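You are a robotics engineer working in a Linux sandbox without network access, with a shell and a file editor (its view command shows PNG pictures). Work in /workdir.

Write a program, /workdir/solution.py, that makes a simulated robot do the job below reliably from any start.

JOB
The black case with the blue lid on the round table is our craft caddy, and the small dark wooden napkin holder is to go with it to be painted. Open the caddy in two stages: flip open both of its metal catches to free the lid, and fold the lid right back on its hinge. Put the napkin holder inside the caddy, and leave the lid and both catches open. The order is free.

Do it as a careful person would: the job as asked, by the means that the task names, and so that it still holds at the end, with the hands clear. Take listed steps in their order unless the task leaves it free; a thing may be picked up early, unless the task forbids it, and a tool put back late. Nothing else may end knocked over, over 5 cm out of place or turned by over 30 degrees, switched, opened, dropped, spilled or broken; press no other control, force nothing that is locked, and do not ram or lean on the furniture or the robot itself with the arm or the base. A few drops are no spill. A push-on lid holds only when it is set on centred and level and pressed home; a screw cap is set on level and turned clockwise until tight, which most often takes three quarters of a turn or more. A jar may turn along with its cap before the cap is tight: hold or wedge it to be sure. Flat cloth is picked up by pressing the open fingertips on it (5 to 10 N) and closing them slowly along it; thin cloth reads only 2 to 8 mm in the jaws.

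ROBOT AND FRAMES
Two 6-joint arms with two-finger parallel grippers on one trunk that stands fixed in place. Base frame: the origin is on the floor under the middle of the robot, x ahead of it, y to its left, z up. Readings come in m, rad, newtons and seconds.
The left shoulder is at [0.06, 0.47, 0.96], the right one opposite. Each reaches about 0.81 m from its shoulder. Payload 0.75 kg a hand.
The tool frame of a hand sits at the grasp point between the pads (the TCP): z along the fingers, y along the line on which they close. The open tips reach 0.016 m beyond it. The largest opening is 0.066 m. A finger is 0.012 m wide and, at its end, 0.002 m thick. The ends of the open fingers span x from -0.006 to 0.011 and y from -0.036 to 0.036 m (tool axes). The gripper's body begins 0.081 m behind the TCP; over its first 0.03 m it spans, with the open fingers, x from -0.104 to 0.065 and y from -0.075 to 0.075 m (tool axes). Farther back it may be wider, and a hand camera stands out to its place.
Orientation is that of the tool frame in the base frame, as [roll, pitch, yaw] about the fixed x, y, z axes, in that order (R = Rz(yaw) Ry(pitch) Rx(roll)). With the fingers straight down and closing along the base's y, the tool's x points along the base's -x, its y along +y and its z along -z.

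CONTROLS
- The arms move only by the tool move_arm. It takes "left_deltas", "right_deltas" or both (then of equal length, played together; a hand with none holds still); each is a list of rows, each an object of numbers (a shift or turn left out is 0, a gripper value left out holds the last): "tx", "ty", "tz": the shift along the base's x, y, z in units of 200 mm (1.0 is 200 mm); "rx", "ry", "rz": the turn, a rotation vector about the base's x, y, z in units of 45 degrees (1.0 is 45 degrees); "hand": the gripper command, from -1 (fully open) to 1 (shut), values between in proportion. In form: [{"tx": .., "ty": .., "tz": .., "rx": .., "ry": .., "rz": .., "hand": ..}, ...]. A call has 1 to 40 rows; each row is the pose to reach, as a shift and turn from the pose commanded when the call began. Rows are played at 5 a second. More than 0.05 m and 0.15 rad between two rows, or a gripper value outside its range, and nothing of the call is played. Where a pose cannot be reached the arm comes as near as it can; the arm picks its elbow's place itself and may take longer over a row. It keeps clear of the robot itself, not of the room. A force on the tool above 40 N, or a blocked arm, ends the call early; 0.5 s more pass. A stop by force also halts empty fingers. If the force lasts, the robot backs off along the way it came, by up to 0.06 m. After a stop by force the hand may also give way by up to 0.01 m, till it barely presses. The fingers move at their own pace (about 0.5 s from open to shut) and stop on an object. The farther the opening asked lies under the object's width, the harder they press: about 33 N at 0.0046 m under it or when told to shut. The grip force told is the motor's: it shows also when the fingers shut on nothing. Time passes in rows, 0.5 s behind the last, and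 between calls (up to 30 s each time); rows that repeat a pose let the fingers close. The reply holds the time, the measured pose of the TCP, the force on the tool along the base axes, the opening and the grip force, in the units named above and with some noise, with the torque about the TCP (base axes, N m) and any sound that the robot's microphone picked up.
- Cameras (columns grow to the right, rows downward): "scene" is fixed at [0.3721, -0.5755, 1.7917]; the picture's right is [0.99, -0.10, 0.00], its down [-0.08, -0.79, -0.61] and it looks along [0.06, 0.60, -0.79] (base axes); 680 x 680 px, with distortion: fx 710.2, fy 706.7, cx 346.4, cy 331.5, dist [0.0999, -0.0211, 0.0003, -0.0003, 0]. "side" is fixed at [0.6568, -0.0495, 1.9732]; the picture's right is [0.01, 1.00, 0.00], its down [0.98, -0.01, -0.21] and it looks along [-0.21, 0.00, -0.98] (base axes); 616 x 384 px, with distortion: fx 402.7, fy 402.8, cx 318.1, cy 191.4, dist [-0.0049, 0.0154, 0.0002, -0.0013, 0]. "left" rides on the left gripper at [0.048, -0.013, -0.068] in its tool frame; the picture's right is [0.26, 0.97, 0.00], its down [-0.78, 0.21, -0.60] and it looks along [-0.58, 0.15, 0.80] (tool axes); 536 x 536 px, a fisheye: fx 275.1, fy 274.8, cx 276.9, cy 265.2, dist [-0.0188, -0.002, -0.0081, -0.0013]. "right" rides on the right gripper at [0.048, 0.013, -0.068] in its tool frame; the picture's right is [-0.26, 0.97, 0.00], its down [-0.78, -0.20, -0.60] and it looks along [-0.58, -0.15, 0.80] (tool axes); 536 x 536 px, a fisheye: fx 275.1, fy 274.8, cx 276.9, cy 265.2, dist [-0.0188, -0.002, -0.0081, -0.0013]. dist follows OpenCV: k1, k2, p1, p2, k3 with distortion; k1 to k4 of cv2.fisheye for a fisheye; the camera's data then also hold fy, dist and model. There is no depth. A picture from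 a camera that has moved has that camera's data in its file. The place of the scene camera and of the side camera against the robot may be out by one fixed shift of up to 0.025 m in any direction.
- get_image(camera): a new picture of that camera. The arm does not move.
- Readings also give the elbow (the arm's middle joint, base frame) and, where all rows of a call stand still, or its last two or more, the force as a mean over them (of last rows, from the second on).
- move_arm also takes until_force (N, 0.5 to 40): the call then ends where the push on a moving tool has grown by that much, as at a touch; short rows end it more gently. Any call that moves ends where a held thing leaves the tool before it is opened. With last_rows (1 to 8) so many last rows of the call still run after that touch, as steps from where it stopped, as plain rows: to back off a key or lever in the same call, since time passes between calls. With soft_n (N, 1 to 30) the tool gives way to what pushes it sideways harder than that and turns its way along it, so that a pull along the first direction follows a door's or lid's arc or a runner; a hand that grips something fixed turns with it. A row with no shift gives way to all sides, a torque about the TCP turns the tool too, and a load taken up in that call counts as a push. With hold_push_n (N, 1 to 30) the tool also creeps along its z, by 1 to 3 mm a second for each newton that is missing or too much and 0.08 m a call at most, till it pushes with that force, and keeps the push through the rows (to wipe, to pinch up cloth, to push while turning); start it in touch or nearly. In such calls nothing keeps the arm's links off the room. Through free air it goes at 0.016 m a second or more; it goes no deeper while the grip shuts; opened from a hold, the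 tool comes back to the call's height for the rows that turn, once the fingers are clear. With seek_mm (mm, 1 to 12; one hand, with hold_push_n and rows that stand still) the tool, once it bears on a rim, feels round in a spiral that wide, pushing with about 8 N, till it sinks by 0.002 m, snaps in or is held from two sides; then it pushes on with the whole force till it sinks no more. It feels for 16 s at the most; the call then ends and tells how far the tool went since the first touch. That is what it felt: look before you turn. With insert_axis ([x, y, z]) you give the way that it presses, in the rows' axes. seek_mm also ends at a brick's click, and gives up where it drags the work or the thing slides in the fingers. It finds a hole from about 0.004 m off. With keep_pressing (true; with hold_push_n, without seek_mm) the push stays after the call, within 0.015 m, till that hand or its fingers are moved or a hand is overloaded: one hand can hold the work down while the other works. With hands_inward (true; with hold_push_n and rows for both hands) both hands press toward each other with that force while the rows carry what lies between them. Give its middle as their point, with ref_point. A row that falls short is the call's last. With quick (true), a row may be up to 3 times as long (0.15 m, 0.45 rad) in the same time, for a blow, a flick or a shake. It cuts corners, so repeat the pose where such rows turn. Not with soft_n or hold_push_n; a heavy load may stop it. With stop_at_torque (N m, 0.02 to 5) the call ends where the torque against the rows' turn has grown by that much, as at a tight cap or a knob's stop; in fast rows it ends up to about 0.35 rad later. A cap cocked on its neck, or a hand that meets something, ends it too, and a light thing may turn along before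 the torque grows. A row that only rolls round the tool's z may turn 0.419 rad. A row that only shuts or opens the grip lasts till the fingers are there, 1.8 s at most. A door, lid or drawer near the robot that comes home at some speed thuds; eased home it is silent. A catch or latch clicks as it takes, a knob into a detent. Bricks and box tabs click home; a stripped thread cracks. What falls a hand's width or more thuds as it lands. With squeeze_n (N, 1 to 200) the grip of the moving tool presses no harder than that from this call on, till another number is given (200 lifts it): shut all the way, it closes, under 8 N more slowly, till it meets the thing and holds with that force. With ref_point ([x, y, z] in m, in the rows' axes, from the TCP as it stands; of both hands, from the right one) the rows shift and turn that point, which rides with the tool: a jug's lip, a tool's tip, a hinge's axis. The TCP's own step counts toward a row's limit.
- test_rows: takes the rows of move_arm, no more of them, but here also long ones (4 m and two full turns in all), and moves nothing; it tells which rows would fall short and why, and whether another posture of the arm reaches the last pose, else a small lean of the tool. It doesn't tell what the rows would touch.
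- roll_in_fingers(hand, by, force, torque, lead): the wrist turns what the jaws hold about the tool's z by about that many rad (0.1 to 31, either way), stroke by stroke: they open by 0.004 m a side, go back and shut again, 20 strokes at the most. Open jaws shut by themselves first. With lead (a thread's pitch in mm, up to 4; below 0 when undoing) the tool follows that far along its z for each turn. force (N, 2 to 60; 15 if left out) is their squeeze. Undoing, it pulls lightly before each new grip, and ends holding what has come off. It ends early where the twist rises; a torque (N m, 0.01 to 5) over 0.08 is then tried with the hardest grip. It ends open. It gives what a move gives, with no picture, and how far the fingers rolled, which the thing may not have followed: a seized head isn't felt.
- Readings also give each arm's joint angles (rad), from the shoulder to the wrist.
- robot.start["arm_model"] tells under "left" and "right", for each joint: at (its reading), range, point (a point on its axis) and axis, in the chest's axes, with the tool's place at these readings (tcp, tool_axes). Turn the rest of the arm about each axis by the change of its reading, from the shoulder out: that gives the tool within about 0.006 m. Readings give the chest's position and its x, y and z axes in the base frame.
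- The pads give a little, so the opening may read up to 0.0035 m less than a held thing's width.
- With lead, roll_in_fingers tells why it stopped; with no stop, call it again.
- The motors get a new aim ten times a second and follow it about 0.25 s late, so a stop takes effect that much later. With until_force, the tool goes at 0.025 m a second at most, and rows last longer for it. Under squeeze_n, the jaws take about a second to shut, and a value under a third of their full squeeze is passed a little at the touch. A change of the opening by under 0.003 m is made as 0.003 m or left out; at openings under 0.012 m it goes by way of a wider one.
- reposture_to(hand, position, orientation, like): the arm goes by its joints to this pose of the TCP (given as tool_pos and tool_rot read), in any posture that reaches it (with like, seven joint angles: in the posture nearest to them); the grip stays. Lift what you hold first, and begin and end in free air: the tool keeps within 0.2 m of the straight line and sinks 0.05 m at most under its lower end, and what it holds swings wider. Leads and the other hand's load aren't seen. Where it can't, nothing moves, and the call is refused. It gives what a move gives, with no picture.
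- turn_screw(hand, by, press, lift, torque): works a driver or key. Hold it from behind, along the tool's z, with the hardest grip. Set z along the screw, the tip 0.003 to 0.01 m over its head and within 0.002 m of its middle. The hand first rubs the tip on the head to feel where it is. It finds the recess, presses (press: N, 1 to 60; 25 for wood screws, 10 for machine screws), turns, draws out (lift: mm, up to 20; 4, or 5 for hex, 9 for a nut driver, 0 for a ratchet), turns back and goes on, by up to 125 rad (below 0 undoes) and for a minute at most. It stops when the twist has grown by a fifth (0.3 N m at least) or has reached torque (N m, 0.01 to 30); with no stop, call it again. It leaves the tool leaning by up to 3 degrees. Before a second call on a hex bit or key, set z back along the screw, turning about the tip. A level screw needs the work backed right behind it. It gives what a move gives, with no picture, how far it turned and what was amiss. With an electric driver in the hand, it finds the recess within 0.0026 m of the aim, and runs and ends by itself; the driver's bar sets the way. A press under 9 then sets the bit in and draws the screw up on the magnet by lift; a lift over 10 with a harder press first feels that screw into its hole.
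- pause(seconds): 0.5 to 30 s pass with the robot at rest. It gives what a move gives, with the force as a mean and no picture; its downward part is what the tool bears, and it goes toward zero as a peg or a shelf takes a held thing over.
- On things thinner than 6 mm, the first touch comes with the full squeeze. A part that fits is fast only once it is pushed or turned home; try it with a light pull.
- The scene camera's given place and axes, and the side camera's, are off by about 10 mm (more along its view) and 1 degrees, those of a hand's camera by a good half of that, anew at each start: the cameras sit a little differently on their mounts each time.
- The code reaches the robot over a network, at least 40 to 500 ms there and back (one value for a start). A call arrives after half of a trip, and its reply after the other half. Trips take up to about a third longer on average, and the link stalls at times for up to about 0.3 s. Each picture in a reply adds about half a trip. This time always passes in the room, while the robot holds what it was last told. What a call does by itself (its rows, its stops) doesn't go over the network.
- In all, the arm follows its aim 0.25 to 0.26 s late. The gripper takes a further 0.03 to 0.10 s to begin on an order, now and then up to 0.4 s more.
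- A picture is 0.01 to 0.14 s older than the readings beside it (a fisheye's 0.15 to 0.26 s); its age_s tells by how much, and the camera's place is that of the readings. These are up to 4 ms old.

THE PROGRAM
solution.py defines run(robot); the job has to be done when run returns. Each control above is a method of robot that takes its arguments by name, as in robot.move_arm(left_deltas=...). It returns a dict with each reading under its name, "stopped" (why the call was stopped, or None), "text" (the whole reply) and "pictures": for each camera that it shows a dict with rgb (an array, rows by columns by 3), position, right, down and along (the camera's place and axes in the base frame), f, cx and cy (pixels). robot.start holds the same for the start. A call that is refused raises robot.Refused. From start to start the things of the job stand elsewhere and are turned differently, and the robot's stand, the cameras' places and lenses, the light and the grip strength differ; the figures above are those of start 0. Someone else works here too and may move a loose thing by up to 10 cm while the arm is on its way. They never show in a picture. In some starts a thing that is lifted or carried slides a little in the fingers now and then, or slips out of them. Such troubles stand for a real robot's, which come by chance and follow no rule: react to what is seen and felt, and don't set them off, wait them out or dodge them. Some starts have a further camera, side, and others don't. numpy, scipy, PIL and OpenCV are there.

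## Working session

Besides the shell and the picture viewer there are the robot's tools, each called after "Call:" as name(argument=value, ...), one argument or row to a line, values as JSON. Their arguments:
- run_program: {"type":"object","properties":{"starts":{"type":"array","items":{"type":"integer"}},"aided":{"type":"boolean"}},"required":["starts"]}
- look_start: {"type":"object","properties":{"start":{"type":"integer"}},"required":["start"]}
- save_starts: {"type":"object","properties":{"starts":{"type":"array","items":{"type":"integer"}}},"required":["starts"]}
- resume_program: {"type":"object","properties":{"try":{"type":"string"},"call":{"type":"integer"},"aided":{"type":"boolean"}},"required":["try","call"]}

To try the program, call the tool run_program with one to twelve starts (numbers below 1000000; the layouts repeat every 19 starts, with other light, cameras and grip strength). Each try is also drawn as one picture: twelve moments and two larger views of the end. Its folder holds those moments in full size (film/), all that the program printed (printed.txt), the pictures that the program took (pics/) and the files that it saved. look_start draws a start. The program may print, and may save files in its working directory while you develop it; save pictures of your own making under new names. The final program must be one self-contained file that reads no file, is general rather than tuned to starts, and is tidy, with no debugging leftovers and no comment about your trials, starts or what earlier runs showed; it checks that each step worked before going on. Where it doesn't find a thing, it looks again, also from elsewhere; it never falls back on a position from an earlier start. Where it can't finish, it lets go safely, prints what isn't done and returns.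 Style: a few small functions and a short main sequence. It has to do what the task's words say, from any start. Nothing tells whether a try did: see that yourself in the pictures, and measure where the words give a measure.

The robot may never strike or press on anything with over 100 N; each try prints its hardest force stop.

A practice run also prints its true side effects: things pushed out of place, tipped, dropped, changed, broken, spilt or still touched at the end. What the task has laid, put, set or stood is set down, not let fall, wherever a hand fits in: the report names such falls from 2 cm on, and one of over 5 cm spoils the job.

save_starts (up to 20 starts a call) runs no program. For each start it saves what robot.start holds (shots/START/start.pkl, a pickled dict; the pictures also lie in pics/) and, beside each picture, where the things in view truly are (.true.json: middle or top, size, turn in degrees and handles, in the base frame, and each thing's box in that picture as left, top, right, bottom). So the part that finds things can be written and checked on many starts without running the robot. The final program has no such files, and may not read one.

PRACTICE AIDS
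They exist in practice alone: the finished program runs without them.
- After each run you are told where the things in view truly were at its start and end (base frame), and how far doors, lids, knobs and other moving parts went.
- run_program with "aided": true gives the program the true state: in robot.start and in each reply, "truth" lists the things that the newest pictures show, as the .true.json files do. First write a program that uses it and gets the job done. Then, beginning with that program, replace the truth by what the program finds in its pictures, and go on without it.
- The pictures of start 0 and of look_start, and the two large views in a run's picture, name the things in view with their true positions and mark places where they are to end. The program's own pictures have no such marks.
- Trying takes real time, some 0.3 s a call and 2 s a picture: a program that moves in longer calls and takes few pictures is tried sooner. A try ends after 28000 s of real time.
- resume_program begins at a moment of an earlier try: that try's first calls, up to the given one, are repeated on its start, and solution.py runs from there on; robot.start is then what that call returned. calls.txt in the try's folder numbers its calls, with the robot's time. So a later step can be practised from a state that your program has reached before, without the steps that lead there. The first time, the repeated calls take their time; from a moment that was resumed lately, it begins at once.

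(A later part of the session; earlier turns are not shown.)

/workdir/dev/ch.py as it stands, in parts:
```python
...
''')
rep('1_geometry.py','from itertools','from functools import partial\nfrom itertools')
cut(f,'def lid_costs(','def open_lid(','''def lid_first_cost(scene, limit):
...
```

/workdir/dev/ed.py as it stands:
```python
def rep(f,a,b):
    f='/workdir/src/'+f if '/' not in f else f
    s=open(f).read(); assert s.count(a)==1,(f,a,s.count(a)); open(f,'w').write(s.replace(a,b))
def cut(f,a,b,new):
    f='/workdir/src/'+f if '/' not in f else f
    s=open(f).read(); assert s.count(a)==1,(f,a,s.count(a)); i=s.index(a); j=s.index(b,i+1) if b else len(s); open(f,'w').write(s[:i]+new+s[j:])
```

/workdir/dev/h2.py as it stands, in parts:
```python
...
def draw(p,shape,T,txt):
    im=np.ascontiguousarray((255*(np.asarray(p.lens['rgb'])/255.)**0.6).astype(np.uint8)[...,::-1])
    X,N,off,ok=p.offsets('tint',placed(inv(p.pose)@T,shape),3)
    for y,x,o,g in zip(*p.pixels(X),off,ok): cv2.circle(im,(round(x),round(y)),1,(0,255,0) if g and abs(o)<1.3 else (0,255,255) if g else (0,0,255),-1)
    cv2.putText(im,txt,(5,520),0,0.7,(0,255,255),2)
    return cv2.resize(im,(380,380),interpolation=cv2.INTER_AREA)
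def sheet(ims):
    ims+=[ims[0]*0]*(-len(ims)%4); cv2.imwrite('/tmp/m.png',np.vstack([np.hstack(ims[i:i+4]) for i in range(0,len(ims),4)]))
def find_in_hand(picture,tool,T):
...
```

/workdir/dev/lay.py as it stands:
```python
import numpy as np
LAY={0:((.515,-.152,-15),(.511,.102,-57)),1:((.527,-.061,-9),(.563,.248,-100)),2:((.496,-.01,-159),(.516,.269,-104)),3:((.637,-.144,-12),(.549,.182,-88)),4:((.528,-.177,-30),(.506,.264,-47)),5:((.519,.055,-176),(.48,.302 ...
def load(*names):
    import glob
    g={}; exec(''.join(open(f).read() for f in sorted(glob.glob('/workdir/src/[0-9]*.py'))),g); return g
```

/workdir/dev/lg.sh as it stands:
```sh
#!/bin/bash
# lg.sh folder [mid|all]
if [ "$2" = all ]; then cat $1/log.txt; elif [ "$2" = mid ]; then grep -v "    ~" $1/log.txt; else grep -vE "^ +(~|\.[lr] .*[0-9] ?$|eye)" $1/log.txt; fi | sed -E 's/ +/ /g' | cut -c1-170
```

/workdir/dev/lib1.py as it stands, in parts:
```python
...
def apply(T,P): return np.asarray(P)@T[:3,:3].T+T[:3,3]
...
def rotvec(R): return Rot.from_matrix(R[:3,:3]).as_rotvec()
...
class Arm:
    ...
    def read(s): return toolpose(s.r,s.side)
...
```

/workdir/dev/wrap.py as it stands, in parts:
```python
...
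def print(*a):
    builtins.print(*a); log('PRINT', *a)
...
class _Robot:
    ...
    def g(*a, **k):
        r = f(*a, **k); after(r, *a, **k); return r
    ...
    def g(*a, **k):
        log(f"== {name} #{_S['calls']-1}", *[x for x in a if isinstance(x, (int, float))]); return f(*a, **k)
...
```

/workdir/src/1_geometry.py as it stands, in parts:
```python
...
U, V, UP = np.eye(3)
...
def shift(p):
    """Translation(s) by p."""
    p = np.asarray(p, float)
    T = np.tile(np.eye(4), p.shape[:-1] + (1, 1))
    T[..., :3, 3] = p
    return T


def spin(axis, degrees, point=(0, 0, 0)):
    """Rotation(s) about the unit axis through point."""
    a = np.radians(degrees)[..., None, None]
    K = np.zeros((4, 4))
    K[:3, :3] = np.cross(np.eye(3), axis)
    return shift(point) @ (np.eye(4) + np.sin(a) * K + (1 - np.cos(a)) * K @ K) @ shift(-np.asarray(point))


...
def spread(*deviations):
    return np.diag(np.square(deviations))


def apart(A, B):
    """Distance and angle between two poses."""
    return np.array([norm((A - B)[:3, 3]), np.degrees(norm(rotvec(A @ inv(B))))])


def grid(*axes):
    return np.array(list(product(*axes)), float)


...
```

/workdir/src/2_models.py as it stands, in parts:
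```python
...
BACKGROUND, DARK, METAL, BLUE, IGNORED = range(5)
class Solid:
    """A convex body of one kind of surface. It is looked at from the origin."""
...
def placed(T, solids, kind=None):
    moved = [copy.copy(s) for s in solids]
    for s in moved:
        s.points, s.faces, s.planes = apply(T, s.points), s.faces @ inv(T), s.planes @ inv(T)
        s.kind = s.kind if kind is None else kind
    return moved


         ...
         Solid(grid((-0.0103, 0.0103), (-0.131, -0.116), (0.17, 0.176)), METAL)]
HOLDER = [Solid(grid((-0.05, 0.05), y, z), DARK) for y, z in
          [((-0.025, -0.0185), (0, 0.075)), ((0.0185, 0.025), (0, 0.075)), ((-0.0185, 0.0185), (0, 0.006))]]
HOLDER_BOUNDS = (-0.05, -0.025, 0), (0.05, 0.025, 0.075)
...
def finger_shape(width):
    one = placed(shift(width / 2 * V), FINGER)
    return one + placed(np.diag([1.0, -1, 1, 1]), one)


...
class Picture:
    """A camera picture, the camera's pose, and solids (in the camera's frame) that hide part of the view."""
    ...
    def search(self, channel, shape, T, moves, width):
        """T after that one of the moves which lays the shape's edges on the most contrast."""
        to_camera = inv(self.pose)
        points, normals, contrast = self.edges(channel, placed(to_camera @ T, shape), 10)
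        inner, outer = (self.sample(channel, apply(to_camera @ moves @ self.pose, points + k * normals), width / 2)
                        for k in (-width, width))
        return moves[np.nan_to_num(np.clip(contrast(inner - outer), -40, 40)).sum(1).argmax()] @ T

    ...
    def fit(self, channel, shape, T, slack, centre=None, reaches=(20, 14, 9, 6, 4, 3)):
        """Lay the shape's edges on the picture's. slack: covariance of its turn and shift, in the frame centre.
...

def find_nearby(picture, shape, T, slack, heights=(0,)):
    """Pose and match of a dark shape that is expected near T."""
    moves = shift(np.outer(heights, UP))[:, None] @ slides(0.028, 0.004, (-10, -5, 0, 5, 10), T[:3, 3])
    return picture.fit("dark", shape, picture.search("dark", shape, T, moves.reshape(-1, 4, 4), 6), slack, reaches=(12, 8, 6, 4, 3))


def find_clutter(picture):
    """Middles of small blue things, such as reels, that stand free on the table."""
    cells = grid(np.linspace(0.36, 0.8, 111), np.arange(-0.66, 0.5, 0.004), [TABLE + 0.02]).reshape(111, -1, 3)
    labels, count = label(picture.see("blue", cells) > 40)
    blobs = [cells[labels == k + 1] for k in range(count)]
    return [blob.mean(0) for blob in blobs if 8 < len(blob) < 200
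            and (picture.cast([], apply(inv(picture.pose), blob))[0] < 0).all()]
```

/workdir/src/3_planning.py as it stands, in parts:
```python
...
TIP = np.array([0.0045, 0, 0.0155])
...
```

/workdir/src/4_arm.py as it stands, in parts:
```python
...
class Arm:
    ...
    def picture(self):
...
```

View /tmp/m.png

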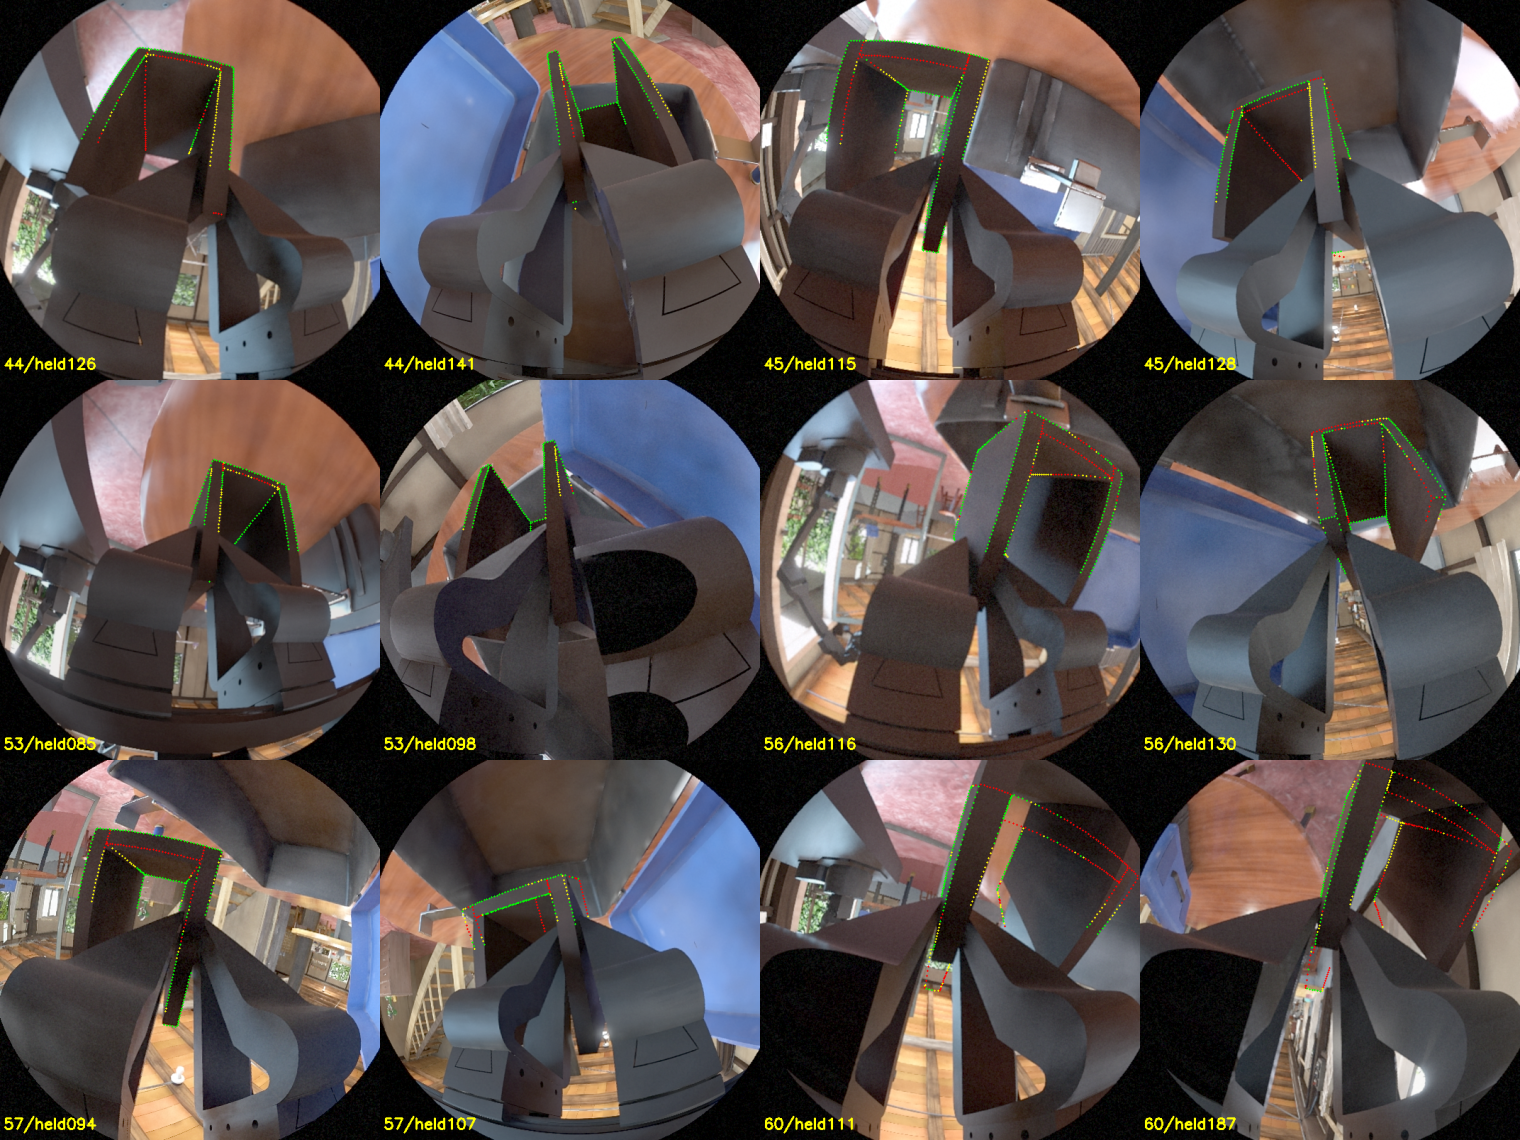

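```bash
cd /workdir/dev && cat > h3.py <<'E'
from h2 import *
import h2
fs=sorted(glob.glob('/workdir/runs/027*/held*.pkl'))
data=[]
for f in [fs[i] for i in (0,1,2,3,4,5,6,7,10)]:
    lens,eye,ld,w,tool,tr=pickle.load(open(f,'rb'))
    p=Picture(lens); p.pose=tool@inv(eye); p.cover=placed(eye,finger_shape(w),IGNORED)
    T,m=find_in_hand(p,tool,tool@ld)[0]
    data.append((p,tool,T))
for t in (0.0065,0.0072,0.008,0.009):
  for b in (0.006,0.008,0.010,0.012):
    H=[Solid(grid((-0.05, 0.05), y, z), DARK) for y, z in [((-0.025, -0.025+t), (0, 0.075)), ((0.025-t, 0.025), (0, 0.075)), ((-0.025+t, 0.025-t), (0, b))]]
    ms=[p.fit('tint',H,T,spread(0.015,0.2,0.015,0.01,0.001,0.01),tool,reaches=(10,7,5,3))[1] for p,tool,T in data]
    print(t,b,np.array(ms)*100,round(np.mean(ms),3))
E
./py h3.py
```

```text
0.0065 0.006 [53. 76. 60. 52. 69. 79. 62. 57. 61.] 0.633
0.0065 0.008 [55. 76. 66. 51. 72. 77. 72. 56. 69.] 0.659
0.0065 0.01 [49. 67. 57. 52. 58. 72. 64. 53. 55.] 0.584
0.0065 0.012 [49. 65. 55. 52. 58. 73. 64. 47. 53.] 0.573
0.0072 0.006 [64. 78. 59. 66. 74. 82. 60. 62. 57.] 0.668
0.0072 0.008 [67. 86. 66. 67. 83. 86. 68. 64. 72.] 0.732
0.0072 0.01 [66. 85. 55. 67. 69. 82. 61. 62. 61.] 0.676
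0.0072 0.012 [66. 84. 60. 67. 69. 80. 62. 60. 61.] 0.675
0.008 0.006 [38. 53. 52. 40. 51. 47. 48. 33. 52.] 0.46
0.008 0.008 [42. 53. 55. 41. 61. 58. 56. 39. 60.] 0.517
0.008 0.01 [41. 53. 55. 40. 55. 53. 48. 39. 56.] 0.489
0.008 0.012 [44. 55. 52. 40. 46. 49. 49. 40. 57.] 0.48
0.009 0.006 [43. 44. 48. 41. 46. 46. 48. 34. 49.] 0.443
0.009 0.008 [45. 45. 46. 41. 50. 46. 49. 36. 57.] 0.46
0.009 0.01 [43. 49. 50. 41. 54. 45. 52. 35. 52.] 0.469
0.009 0.012 [44. 50. 46. 41. 52. 46. 49. 30. 48.] 0.451
```

```bash
cd /workdir && dev/lg.sh runs/027_start56 mid | grep -v "pick " | tail -42; dev/lg.sh runs/027_start60 mid | grep -v "pick " | grep -A14 "== pick_holder"
```

```text
 .l #125 n5 tip[ 106 -171 254] F[ 16 -14 4] w40.3 d0.507 
 plan the inside of the caddy right cost 0.2 z [-0.68 0.18 -0.71] d0.520
 .l #126 n9 tip[ 2 -328 357] F[ 0 -1 -9] w40.3 d0.511 
 .l #127 n14 tip[ -20 -640 457] F[ 1 -1 -12] w65.9 d0.524 
 .r #129 n41 tip[ 26 18 199] F[18 16 4] w6.3 d0.525 
 held right 130 [ 574.5 -102.5 1022.8] TRUE 95 95 105 too[0.577, -0.102, 0.891]-151.0/0 nap[0.591, -0.103, 1.004]13.0/14
== set_down #131 0.012
 .r #132 n9 tip[24 15 77] F[ 4 4 10] w6.3 d0.484 
 .r #133 n2 tip[24 15 77] F[2 0 9] w6.3 d0.483 
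 .r #134 n2 tip[24 15 77] F[ 4 2 10] w6.3 d0.483 
 .r #135 n2 tip[24 15 77] F[-7 -6 9] w6.3 d0.484 
 .r #136 n2 tip[24 15 76] F[-1 1 13] w6.3 d0.484 
 .r #137 n5 tip[16 17 74] F[ 6 4 26] w6.3 d0.481 
 pressed 5 above 26.5 tip[16 17 74] F[ 6 4 26];
 .r #138 n9 tip[ 28 13 195] F[ -2 -2 -11] w6.2 d0.522 
PRINT Setback: the napkin holder doesn't get down to the ground.
 track m0.84 (0.574,-0.100,-151) away 35 TRUE 95 95 105 too[0.577, -0.102, 0.891]-151.0/0 nap[0.581, -0.1, 0.996]14.0/4
 plan the inside of the caddy right cost 0.2 z [-0.68 0.18 -0.71] d0.520
 .r #140 n11 tip[ 25 16 183] F[-11 -8 -1] w6.2 d0.523 
 .r #141 n2 tip[ 23 16 201] F[ 0 -1 -11] w6.2 d0.526 
 held right 142 [ 575.8 -99.1 1024.7] TRUE 95 95 105 too[0.577, -0.102, 0.891]-151.0/0 nap[0.587, -0.1, 1.002]14.0/5
== set_down #143 0.02
 .r #144 n10 tip[26 15 73] F[ 3 4 10] w6.2 d0.483 
 .r #145 n4 tip[18 15 71] F[ 1 1 20] w6.3 d0.481 
 pressed 5 above 23.3 tip[18 15 71] F[ 1 1 20];
 .r #146 n9 tip[ 29 15 192] F[ -1 -1 -12] w6.2 d0.520 
PRINT Setback: the napkin holder doesn't get down to the ground.
 track m0.85 (0.574,-0.100,-151) away 35 TRUE 95 95 105 too[0.577, -0.102, 0.891]-151.0/0 nap[0.578, -0.103, 0.992]14.0/2
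 plan the inside of the caddy right cost 0.2 z [-0.68 0.18 -0.71] d0.520
 .r #148 n11 tip[ 27 17 185] F[-16 -15 -8] w6.2 d0.522 
 .r #149 n2 tip[ 26 14 200] F[-1 0 -9] w6.2 d0.523 
 held right 150 [ 572.1 -98.4 1023.4] TRUE 95 95 105 too[0.577, -0.102, 0.891]-151.0/0 nap[0.58, -0.1, 0.999]14.0/1
== set_down #151 0.028
 .r #152 n9 tip[26 14 73] F[0 2 6] w6.2 d0.483 
 .r #153 n4 tip[18 14 71] F[ 0 3 19] w6.3 d0.481 
 pressed 5 above 22.8 tip[18 14 71] F[ 0 3 19];
 .r #154 n2 tip[17 14 71] F[-6 -8 5] w6.3 d0.481 
 .r #155 n4 tip[18 14 71] F[-4 -4 -2] w29.8 d0.481 
 .r #156 n9 tip[ 26 13 200] F[ -2 -2 -10] w29.8 d0.524 
 .r #157 n9 tip[144 57 353] F[ -2 0 -10] w29.8 d0.525 
 .r #158 n23 tip[439 177 457] F[ 5 2 16] w65.8 d0.521 
END TRUE 95 95 105 too[0.577, -0.102, 0.891]-151.0/0 nap[0.589, -0.097, 0.871]14.0/0 cpu 42s
== pick_holder #102
 .l #103 n31 tip[-174 377 124] F[-20 3 -4] w66.1 d0.521 
 nearby #104 m0.91 [-0.3 2.1 9.6] [-1.7 1.6 -0.6] TRUE 95 95 105 too[0.615, -0.161, 0.891]-12.0/0 nap[0.549, 0.182, 0.867]-88.0/0
 .l #105 n6 tip[-177 370 80] F[ 4 -2 5] w39.9 d0.473 
 .l #106 n5 tip[-163 325 56] F[-16 4 4] w39.9 d0.479 
 .l #107 n3 tip[-161 325 56] F[-5 2 3] w6.3 d0.479 
 .l #108 n2 tip[-165 325 64] F[ 8 -2 -9] w6.3 d0.479 
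== hand_over #108
 .l #110 n52 tip[-301 30 111] F[-8 13 4] w6.3 d0.442 
 held left 111 [361.4 -80.7 931.9] TRUE 95 95 105 too[0.615, -0.161, 0.891]-12.0/0 nap[0.343, -0.054, 0.89]-91.0/35
 .l #112 n2 tip[-301 30 110] F[ 1 -2 7] w6.3 d0.442 
 .l #113 n2 tip[-302 30 109] F[ 3 -4 8] w6.3 d0.442 
 .r #114 n19 tip[-278 -59 162] F[ 1 -1 7] w65.8 d0.369 
 nearby #115 m0.23 [ 8.5 13.6 -13.6] [ 0. 0. -4.4] TRUE 95 95 105 too[0.615, -0.161, 0.891]-12.0/0 nap[0.342, -0.054, 0.889]-91.0/35
 .r #116 n2 tip[-284 -43 142] F[ 0 -2 6] w39.9 d0.367 
```

```bash
cd /workdir/dev && ./py - <<'E'
from ed import *
rep('2_models.py' if 'HOLDER = [' in open('/workdir/src/2_models.py').read() else '1_geometry.py',
 "[((-0.025, -0.0185), (0, 0.075)), ((0.0185, 0.025), (0, 0.075)), ((-0.0185, 0.0185), (0, 0.006))]]",
 "[((-0.025, -0.018), (0, 0.075)), ((0.018, 0.025), (0, 0.075)), ((-0.018, 0.018), (0, 0.008))]]")
E
cd ..; for d in runs/027_start{44,45,53,56,57,60,61}; do echo $d; grep -A30 "== hand_over" $d/log.txt | grep -m1 nearby | sed -E 's/ +/ /g'; done; ls runs/027_start44/pics | tail -8; cat runs/027_start44/pics/130_right.json 2>/dev/null | head -c 900
```

```text
runs/027_start44
 nearby #129 m0.61 [ -9.2 -11.5 2. ] [-0.4 0.9 -2.3] TRUE 95 95 105 too[0.627, -0.201, 0.891]-40.0/0 nap[0.343, -0.067, 0.929]-92.0/2
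runs/027_start45
 nearby #118 m0.87 [ 0.2 7.2 -3.4] [0.4 0.3 0.8] TRUE 95 95 105 too[0.616, -0.302, 0.891]-170.0/0 nap[0.358, -0.154, 0.927]91.0/0
runs/027_start53
 nearby #88 m0.60 [-0.2 -2.4 -8.6] [ 1.1 -0. 2.5] TRUE 95 95 105 too[0.647, -0.223, 0.891]-85.0/0 nap[0.367, -0.092, 0.93]91.0/1
runs/027_start56
 nearby #120 m0.35 [28. 2.9 -6. ] [-0.6 -0.5 6.8] TRUE 95 95 105 too[0.577, -0.102, 0.891]-151.0/0 nap[0.424, -0.069, 1.023]90.0/18
runs/027_start57
 nearby #97 m0.14 [-23.2 -4.7 -3.2] [-0.2 -0.1 -6. ] TRUE 95 95 105 too[0.522, -0.143, 0.891]-16.0/0 nap[0.366, -0.146, 1.066]-59.0/5
runs/027_start60
 nearby #115 m0.23 [ 8.5 13.6 -13.6] [ 0. 0. -4.4] TRUE 95 95 105 too[0.615, -0.161, 0.891]-12.0/0 nap[0.342, -0.054, 0.889]-91.0/35
runs/027_start61
 nearby #94 m0.60 [ 36.1 -13.6 -13.1] [-1.1 -2.2 -2.7] TRUE 95 95 105 too[0.541, -0.168, 0.891]-31.0/0 nap[0.371, -0.098, 1.045]-61.0/2
149_left.json
149_left.png
152_right.json
152_right.png
166_right.json
166_right.png
167_scene.json
167_scene.png
{"position": [0.538, -0.2422, 1.1743], "right": [0.8499, -0.4604, 0.2564], "down": [-0.434, -0.8875, -0.1548], "along": [0.2988, 0.0202, -0.9541], "f": 275.1, "cx": 276.9, "cy": 265.2, "fy": 274.8, "dist": [-0.0188, -0.002, -0.0081, -0.0013], "model": "fisheye", "age_s": 0.21}
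```

```bash
cd /workdir/dev && cat > h4.py <<'E'
from h2 import *
import json
from PIL import Image
def find_offered(picture, shape, T):
    steps=np.arange(-0.03,0.031,0.003)
    fits=[]
    for turn in (-6,0,6):
        guess=picture.search('tint',shape,T@spin(UP,float(turn)),shift(grid(steps,steps,steps)),4)
        fits.append(picture.fit('tint',shape,guess,spread(*[0.05]*3,*[0.01]*3),reaches=(10,7,5,3)))
    return sorted(fits,key=lambda f:-f[1])
ims=[]
for s in (44,45,53,56,57,60,61):
    d=f'/workdir/runs/027_start{s}'
    f=sorted(glob.glob(d+'/held*.pkl'))[0]
    lens,eye,ld,w,tool,tr=pickle.load(open(f,'rb'))
    p=Picture(lens); p.pose=tool@inv(eye); p.cover=placed(eye,finger_shape(w),IGNORED)
    T,m=find_in_hand(p,tool,tool@ld)[0]
    pics=sorted(glob.glob(d+'/pics/*.png'))
    i=next(i for i,q in enumerate(pics) if 'left' in q and np.array_equal(np.asarray(Image.open(q).convert('RGB')),lens['rgb']))
    q=next(q for q in pics[i:] if 'right' in q)
    L=json.load(open(q[:-3]+'json')); L['rgb']=np.asarray(Image.open(q).convert('RGB'))
    p2=Picture(L)
    f2=[g for g in sorted(glob.glob('/workdir/runs/027_start44/held*.pkl'))][1]
    p2.cover=placed(pickle.load(open(f2,'rb'))[1],finger_shape(0.066),IGNORED)
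    shape=HOLDER+placed(inv(T)@tool,finger_shape(w),IGNORED)
    t0=time.time(); fits=find_offered(p2,shape,T); T2,m2=fits[0]
    print(s,round(m,2),[round(f[1],2) for f in fits],1000*(inv(T)@T2)[:3,3],np.degrees(rotvec(inv(T)@T2)),f'{time.time()-t0:.1f}s')
    ims.append(draw(p2,shape,T2,str(s)))
sheet(ims)
E
./py h4.py
```

```text
44 0.7 [np.float64(0.84), np.float64(0.84), np.float64(0.37)] [-10.  -4.  19.] [-2.  1. -5.] 0.7s
45 0.73 [np.float64(0.78), np.float64(0.78), np.float64(0.38)] [-3. -8.  4.] [-2. -0.  3.] 0.7s
53 0.83 [np.float64(0.77), np.float64(0.77), np.float64(0.39)] [-6. -8.  9.] [-1.  1. -1.] 0.8s
56 0.75 [np.float64(0.74), np.float64(0.74), np.float64(0.41)] [ 2. -2. -0.] [ 0.  1. -1.] 0.6s
57 0.78 [np.float64(0.68), np.float64(0.67), np.float64(0.37)] [33. -4. 12.] [3. 4. 3.] 0.8s
60 0.49 [np.float64(0.55), np.float64(0.36), np.float64(0.34)] [  2.  23. -29.] [ 0. -1.  1.] 0.7s
61 0.65 [np.float64(0.55), np.float64(0.53), np.float64(0.38)] [-37.  -2.  11.] [-3. -1.  0.] 0.7s
```

View /tmp/m.png

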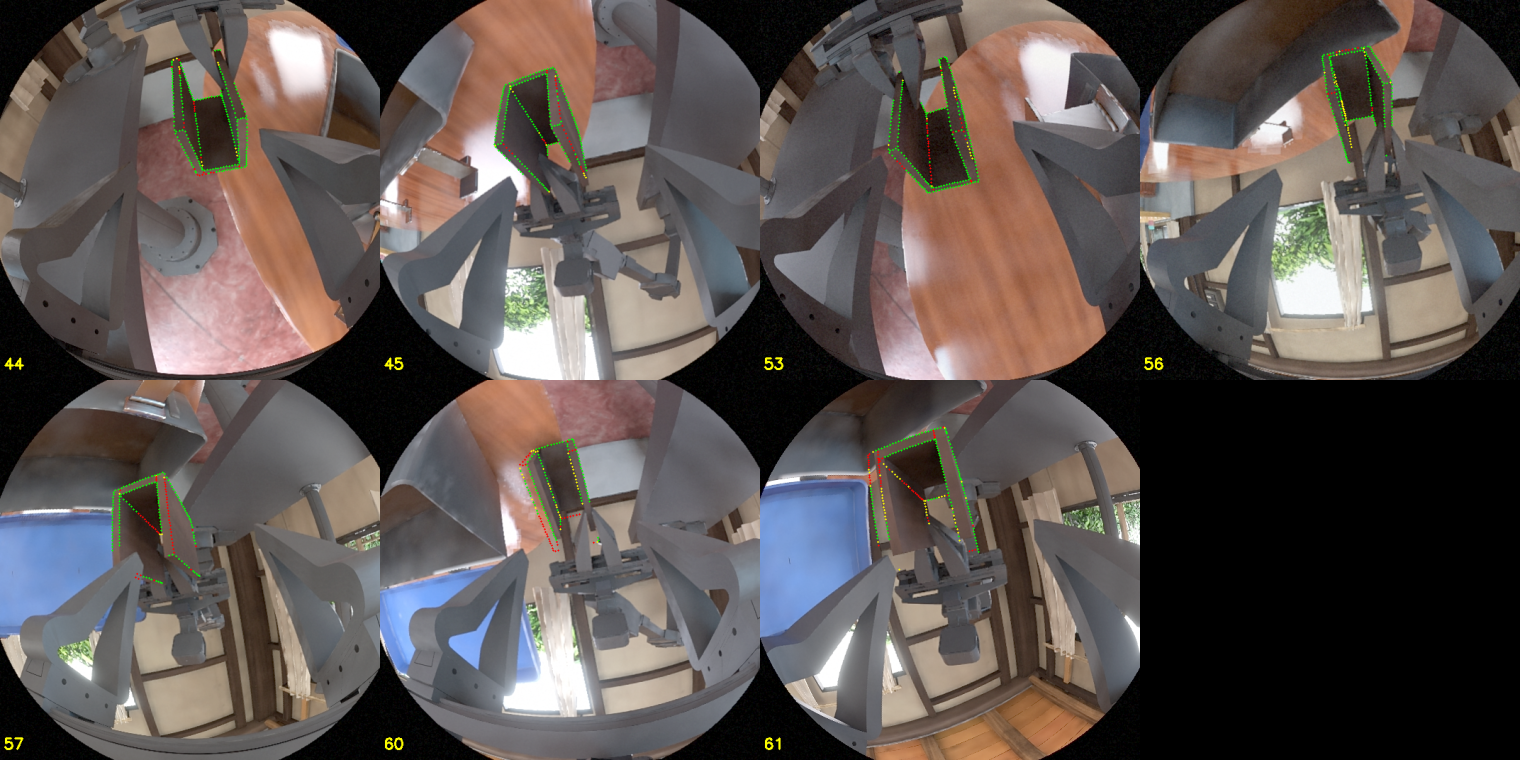

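```bash
cd /workdir/dev && ./py - <<'E'
from ed import *
cut('2_models.py','def find_nearby(','def find_clutter','''def find_nearby(picture, shape, T, rise):
    """Pose and match of the holder's shape, expected near T and at most rise above or below it."""
    moves = shift(grid(*[np.arange(-r, r + 1e-6, 0.003) for r in (0.036, 0.036, rise)]))
    guesses = [picture.search("tint", shape, spin(UP, turn, T[:3, 3]) @ T, moves, 4) for turn in (0, -4, 4, -8, 8)]
    return max((picture.fit("tint", shape, guess, spread(*[0.05] * 3, *[0.01] * 3), reaches=(10, 7, 5, 3))
                for guess in guesses), key=lambda f: f[1])


def find_in_hand(picture, tool, T):
    """Pose and match of the holder in the fingers, which may have slid and swung since it was at T."""
    steps = np.arange(-0.018, 0.019, 0.003)
    moves, fits = tool @ shift(grid(steps, [0], steps)) @ inv(tool), []
    for angle, out in sorted(product(range(-56, 57, 8), (0, 0.012, 0.024, -0.012)), key=lambda g: abs(g[0])):
        guess = picture.search("tint", HOLDER, tool @ spin(V, angle, TIP) @ shift(out * UP) @ inv(tool) @ T, moves, 5)
        fits.append(picture.fit("tint", HOLDER, guess, spread(0.015, 0.2, 0.015, 0.01, 0.001, 0.01), tool, (10, 7, 5, 3)))
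        if len(fits) > 3 and max(f[1] for f in fits) > 0.65:
            break
    return max(fits, key=lambda f: f[1] - 0.002 * apart(f[0], T)[1])


''')
E
cat > h5.py <<'E'
from lay import *; import pickle,glob,sys,time,json
from h2 import draw,sheet
globals().update(load())
from PIL import Image
ims=[]
fs=sorted(glob.glob('/workdir/runs/027*/held*.pkl'))
for f in fs:
    lens,eye,ld,w,tool,tr=pickle.load(open(f,'rb'))
    p=Picture(lens); p.pose=tool@inv(eye); p.cover=placed(eye,finger_shape(w),IGNORED)
    t0=time.time(); T,m=find_in_hand(p,tool,tool@ld)
    name=f.split('start')[1][:10]
    print(name,f"m{m:.2f} tilt {np.degrees(np.arccos(T[2,2])):.0f} true {tr['tilt']}",'tip',1000*apply(inv(T)@tool,TIP),'nom',1000*apply(inv(ld),TIP),'err',1000*(apply(T,0.0375*UP)-tr['centre']),f'{time.time()-t0:.1f}s')
    if m<0.64: ims.append(draw(p,HOLDER,T,name))
    d=f.rsplit('/',1)[0]
    if f==sorted(glob.glob(d+'/held*.pkl'))[0]:
        pics=sorted(glob.glob(d+'/pics/*.png'))
        i=next(i for i,q in enumerate(pics) if 'left' in q and np.array_equal(np.asarray(Image.open(q).convert('RGB')),lens['rgb']))
        q=next(q for q in pics[i:] if 'right' in q)
        L=json.load(open(q[:-3]+'json')); L['rgb']=np.asarray(Image.open(q).convert('RGB'))
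        p2=Picture(L); p2.cover=placed(pickle.load(open(fs[1],'rb'))[1],finger_shape(0.066),IGNORED)
        shape=HOLDER+placed(inv(T)@tool,finger_shape(w),IGNORED)
        t0=time.time(); T2,m2=find_nearby(p2,shape,T,0.024)
        print('   taker',round(m2,2),1000*(inv(T)@T2)[:3,3],np.degrees(rotvec(inv(T)@T2)),f'{time.time()-t0:.1f}s')
        if m2<0.64: ims.append(draw(p2,shape,T2,name))
sheet(ims[:8])
E
./py h5.py
```

```text
44/held126 m0.70 tilt 3 true 3 tip [-19.  21.  44.] nom [-24.  22.  42.] err [18. -8. -4.] 0.2s
   taker 0.84 [-10.  -4.  19.] [-2.  2. -5.] 1.5s
44/held141 m0.86 tilt 5 true 5 tip [ 21. -21.  58.] nom [ 12. -22.  54.] err [  3. -18.   0.] 0.2s
45/held115 m0.73 tilt 0 true 0 tip [-16.  21.  46.] nom [-14.  22.  50.] err [ 3. -9.  2.] 0.2s
   taker 0.78 [-3. -8.  4.] [-2. -0.  3.] 1.3s
45/held128 m0.71 tilt 0 true 0 tip [ 23. -21.  44.] nom [ 24. -22.  42.] err [ 6. -6. -1.] 0.2s
53/held085 m0.83 tilt 1 true 1 tip [26. 22. 40.] nom [24. 22. 42.] err [-7. 10. -4.] 0.1s
   taker 0.77 [-6. -8.  9.] [-1.  1. -1.] 1.3s
53/held098 m0.86 tilt 1 true 1 tip [ -2. -22.  57.] nom [-12. -22.  54.] err [-4.  2.  0.] 0.1s
56/held116 m0.75 tilt 18 true 18 tip [12. 22. 62.] nom [17. 22. 46.] err [-5.  1. -5.] 0.3s
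   taker 0.75 [ 2. -2. -0.] [ 0.  1. -2.] 1.2s
56/held130 m0.52 tilt 14 true 14 tip [-23. -22.  60.] nom [-20. -22.  44.] err [-9.  2.  9.] 2.2s
56/held142 m0.71 tilt 5 true 5 tip [-23. -22.  69.] nom [-20. -22.  44.] err [-6.  2. -1.] 0.2s
56/held150 m0.77 tilt 2 true 1 tip [-23. -22.  69.] nom [-20. -22.  44.] err [-6.  2. -1.] 0.2s
57/held094 m0.78 tilt 8 true 5 tip [ 33. -21.  31.] nom [ 17. -22.  46.] err [  3. -28. -20.] 0.4s
   taker 0.68 [33. -4. 12.] [3. 4. 3.] 1.3s
57/held107 m0.76 tilt 4 true 4 tip [-24.  22.  16.] nom [-20.  22.  44.] err [13. -4. -0.] 0.4s
60/held111 m0.51 tilt 34 true 35 tip [21. 22. 48.] nom [17. 22. 46.] err [ 18. -21.  30.] 2.5s
   taker 0.55 [  1.  24. -24.] [ 0. -1.  2.] 1.3s
60/held125 m0.51 tilt 34 true 34 tip [21. 22. 48.] nom [17. 22. 46.] err [ 17. -21.  30.] 2.4s
60/held138 m0.50 tilt 33 true 33 tip [21. 22. 47.] nom [17. 22. 46.] err [ 17. -21.  30.] 2.4s
60/held151 m0.49 tilt 32 true 33 tip [20. 22. 46.] nom [17. 22. 46.] err [ 18. -21.  31.] 2.5s
60/held164 m0.50 tilt 31 true 31 tip [20. 22. 45.] nom [17. 22. 46.] err [ 17. -22.  33.] 2.3s
60/held177 m0.49 tilt 31 true 31 tip [20. 22. 45.] nom [17. 22. 46.] err [ 17. -21.  33.] 2.3s
60/held187 m0.46 tilt 51 true 52 tip [21. 22. 56.] nom [17. 22. 46.] err [24. -8. 18.] 2.6s
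61/held091 m0.65 tilt 0 true 2 tip [ 25. -21.  42.] nom [ 20. -22.  44.] err [-9. 14. -5.] 0.1s
   taker 0.58 [-40.  -6.  13.] [-4. -1. -5.] 1.3s
61/held104 m0.85 tilt 0 true 1 tip [-7. 22. 41.] nom [-17.  22.  46.] err [-8. 13. -2.] 0.2s
```

View /tmp/m.png

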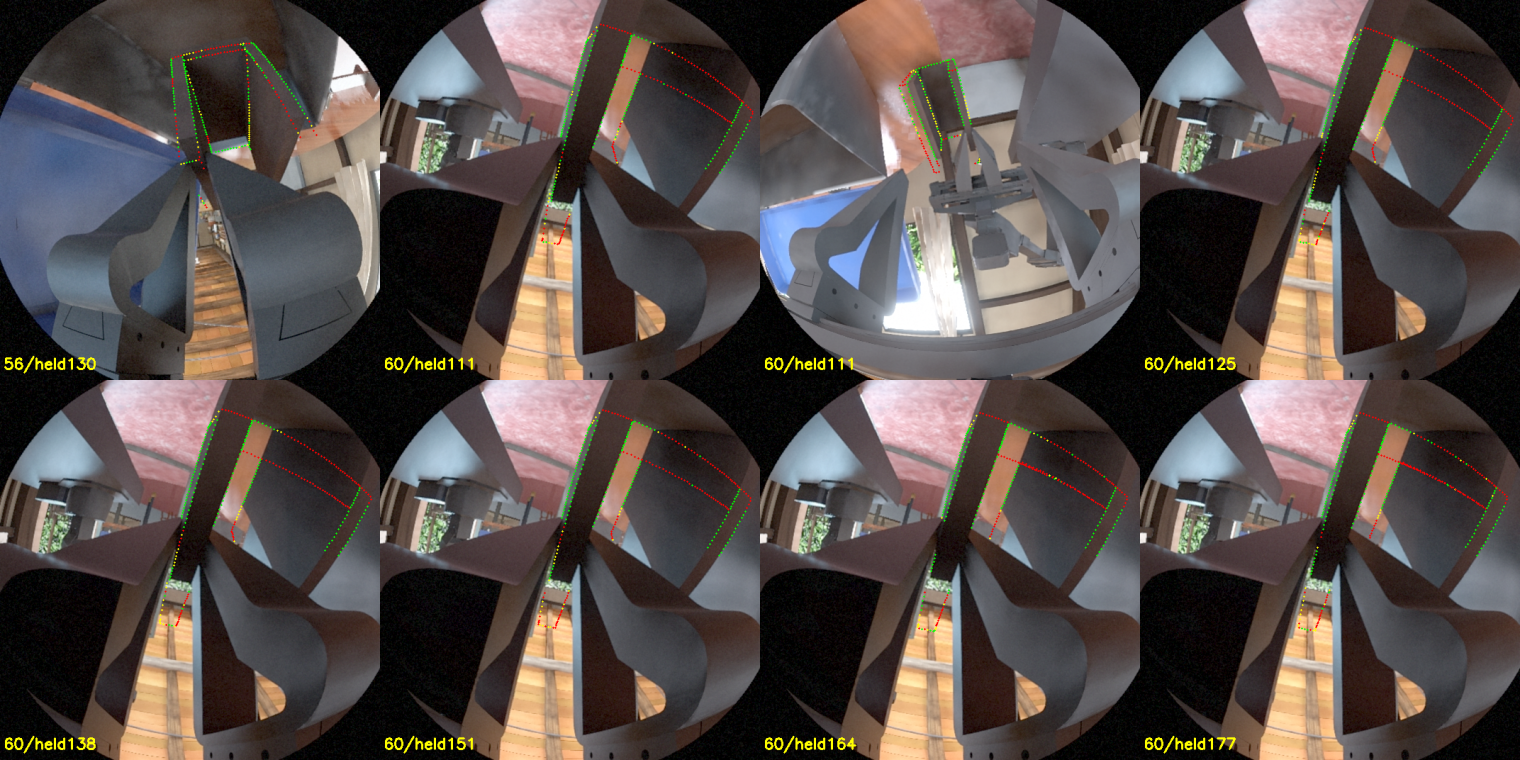

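```bash
cd /workdir/dev && ./py - <<'E'
from ed import *
cut('2_models.py','def find_nearby(','def find_clutter','''def best_fit(picture, shape, guesses, slack):
    """Pose and match of the holder's shape, from the best of the guesses and from slides of that along its plates."""
    def best_of(poses):
        return max((picture.fit("tint", shape, T, slack, reaches=(10, 7, 5, 3)) for T in poses), key=lambda f: f[1])

    steps = np.arange(-0.03, 0.031, 0.003)
    return best_of(best_of(guesses)[0] @ shift([*np.outer(steps, U), *np.outer(steps, UP)]))


def find_nearby(picture, shape, T, rise):
    """Pose and match of the holder's shape, expected near T and at most rise above or below it."""
    moves = shift(grid(*[np.arange(-r, r + 1e-6, 0.003) for r in (0.036, 0.036, rise)]))
    guesses = [picture.search("tint", shape, spin(UP, turn, T[:3, 3]) @ T, moves, 4) for turn in range(-8, 9, 4)]
    return best_fit(picture, shape, guesses, spread(*[0.04] * 3, *[0.01] * 3))


def find_in_hand(picture, tool, T):
    """Pose and match of the holder in the fingers, which may have slid and swung since it was at T."""
    steps = np.arange(-0.018, 0.019, 0.003)
    moves = tool @ shift(grid(steps, [0], steps)) @ inv(tool)
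    guesses = [picture.search("tint", HOLDER, tool @ spin(V, angle, TIP) @ shift(out * UP) @ inv(tool) @ T, moves, 5)
               for angle, out in product(range(-56, 57, 8), (-0.01, 0.012))]
    return best_fit(picture, HOLDER, guesses, spread(0.01, 0.2, 0.01, 0.012, 0.001, 0.012))


''')
E
./py h5.py
```

```text
44/held126 m0.70 tilt 3 true 3 tip [-19.  21.  44.] nom [-24.  22.  42.] err [18. -8. -4.] 1.7s
   taker 0.84 [-10.  -4.  19.] [-2.  2. -5.] 2.3s
44/held141 m0.86 tilt 5 true 5 tip [ 21. -21.  58.] nom [ 12. -22.  54.] err [  3. -18.   0.] 1.6s
45/held115 m0.73 tilt 0 true 0 tip [-16.  21.  46.] nom [-14.  22.  50.] err [ 3. -9.  2.] 1.7s
   taker 0.78 [-3. -8.  4.] [-2. -0.  3.] 2.2s
45/held128 m0.71 tilt 0 true 0 tip [ 23. -21.  44.] nom [ 24. -22.  42.] err [ 6. -6. -1.] 1.7s
53/held085 m0.83 tilt 1 true 1 tip [26. 22. 40.] nom [24. 22. 42.] err [-7. 10. -4.] 1.5s
   taker 0.77 [-6. -8.  9.] [-1.  1. -1.] 2.4s
53/held098 m0.86 tilt 1 true 1 tip [ -2. -22.  57.] nom [-12. -22.  54.] err [-4.  2.  0.] 1.7s
56/held116 m0.75 tilt 18 true 18 tip [12. 22. 62.] nom [17. 22. 46.] err [-5.  1. -5.] 1.7s
   taker 0.75 [ 2. -2. -0.] [ 0.  1. -1.] 2.1s
56/held130 m0.66 tilt 14 true 14 tip [-23. -22.  70.] nom [-20. -22.  44.] err [-6.  3. -1.] 1.7s
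56/held142 m0.71 tilt 5 true 5 tip [-23. -22.  69.] nom [-20. -22.  44.] err [-6.  2. -1.] 1.7s
56/held150 m0.77 tilt 2 true 1 tip [-23. -22.  69.] nom [-20. -22.  44.] err [-6.  2. -1.] 1.7s
57/held094 m0.78 tilt 8 true 5 tip [ 33. -21.  31.] nom [ 17. -22.  46.] err [  3. -28. -20.] 1.7s
   taker 0.68 [32. -4. 12.] [3. 4. 3.] 2.2s
57/held107 m0.77 tilt 4 true 4 tip [-24.  22.  16.] nom [-20.  22.  44.] err [13. -4.  0.] 1.8s
60/held111 m0.89 tilt 34 true 35 tip [20. 22. 73.] nom [17. 22. 46.] err [18. -7. 10.] 2.0s
   taker 0.85 [  7.  21. -31.] [-1. -0.  1.] 2.0s
60/held125 m0.89 tilt 33 true 34 tip [20. 22. 73.] nom [17. 22. 46.] err [18. -7.  9.] 1.9s
60/held138 m0.89 tilt 32 true 33 tip [20. 22. 73.] nom [17. 22. 46.] err [18. -7.  9.] 1.8s
60/held151 m0.89 tilt 32 true 33 tip [20. 22. 73.] nom [17. 22. 46.] err [18. -8.  9.] 2.0s
60/held164 m0.89 tilt 30 true 31 tip [20. 22. 72.] nom [17. 22. 46.] err [18. -8.  9.] 1.9s
60/held177 m0.89 tilt 30 true 31 tip [20. 22. 72.] nom [17. 22. 46.] err [18. -7.  9.] 1.9s
60/held187 m0.80 tilt 51 true 52 tip [21. 22. 73.] nom [17. 22. 46.] err [11. -8.  7.] 1.9s
61/held091 m0.66 tilt 0 true 2 tip [ 25. -21.  42.] nom [ 20. -22.  44.] err [-9. 14. -5.] 1.7s
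   taker 0.6 [-24.  -3.   7.] [-3.  1.  1.] 2.4s
61/held104 m0.86 tilt 0 true 1 tip [-7. 22. 41.] nom [-17.  22.  46.] err [-8. 13. -2.] 2.0s
```

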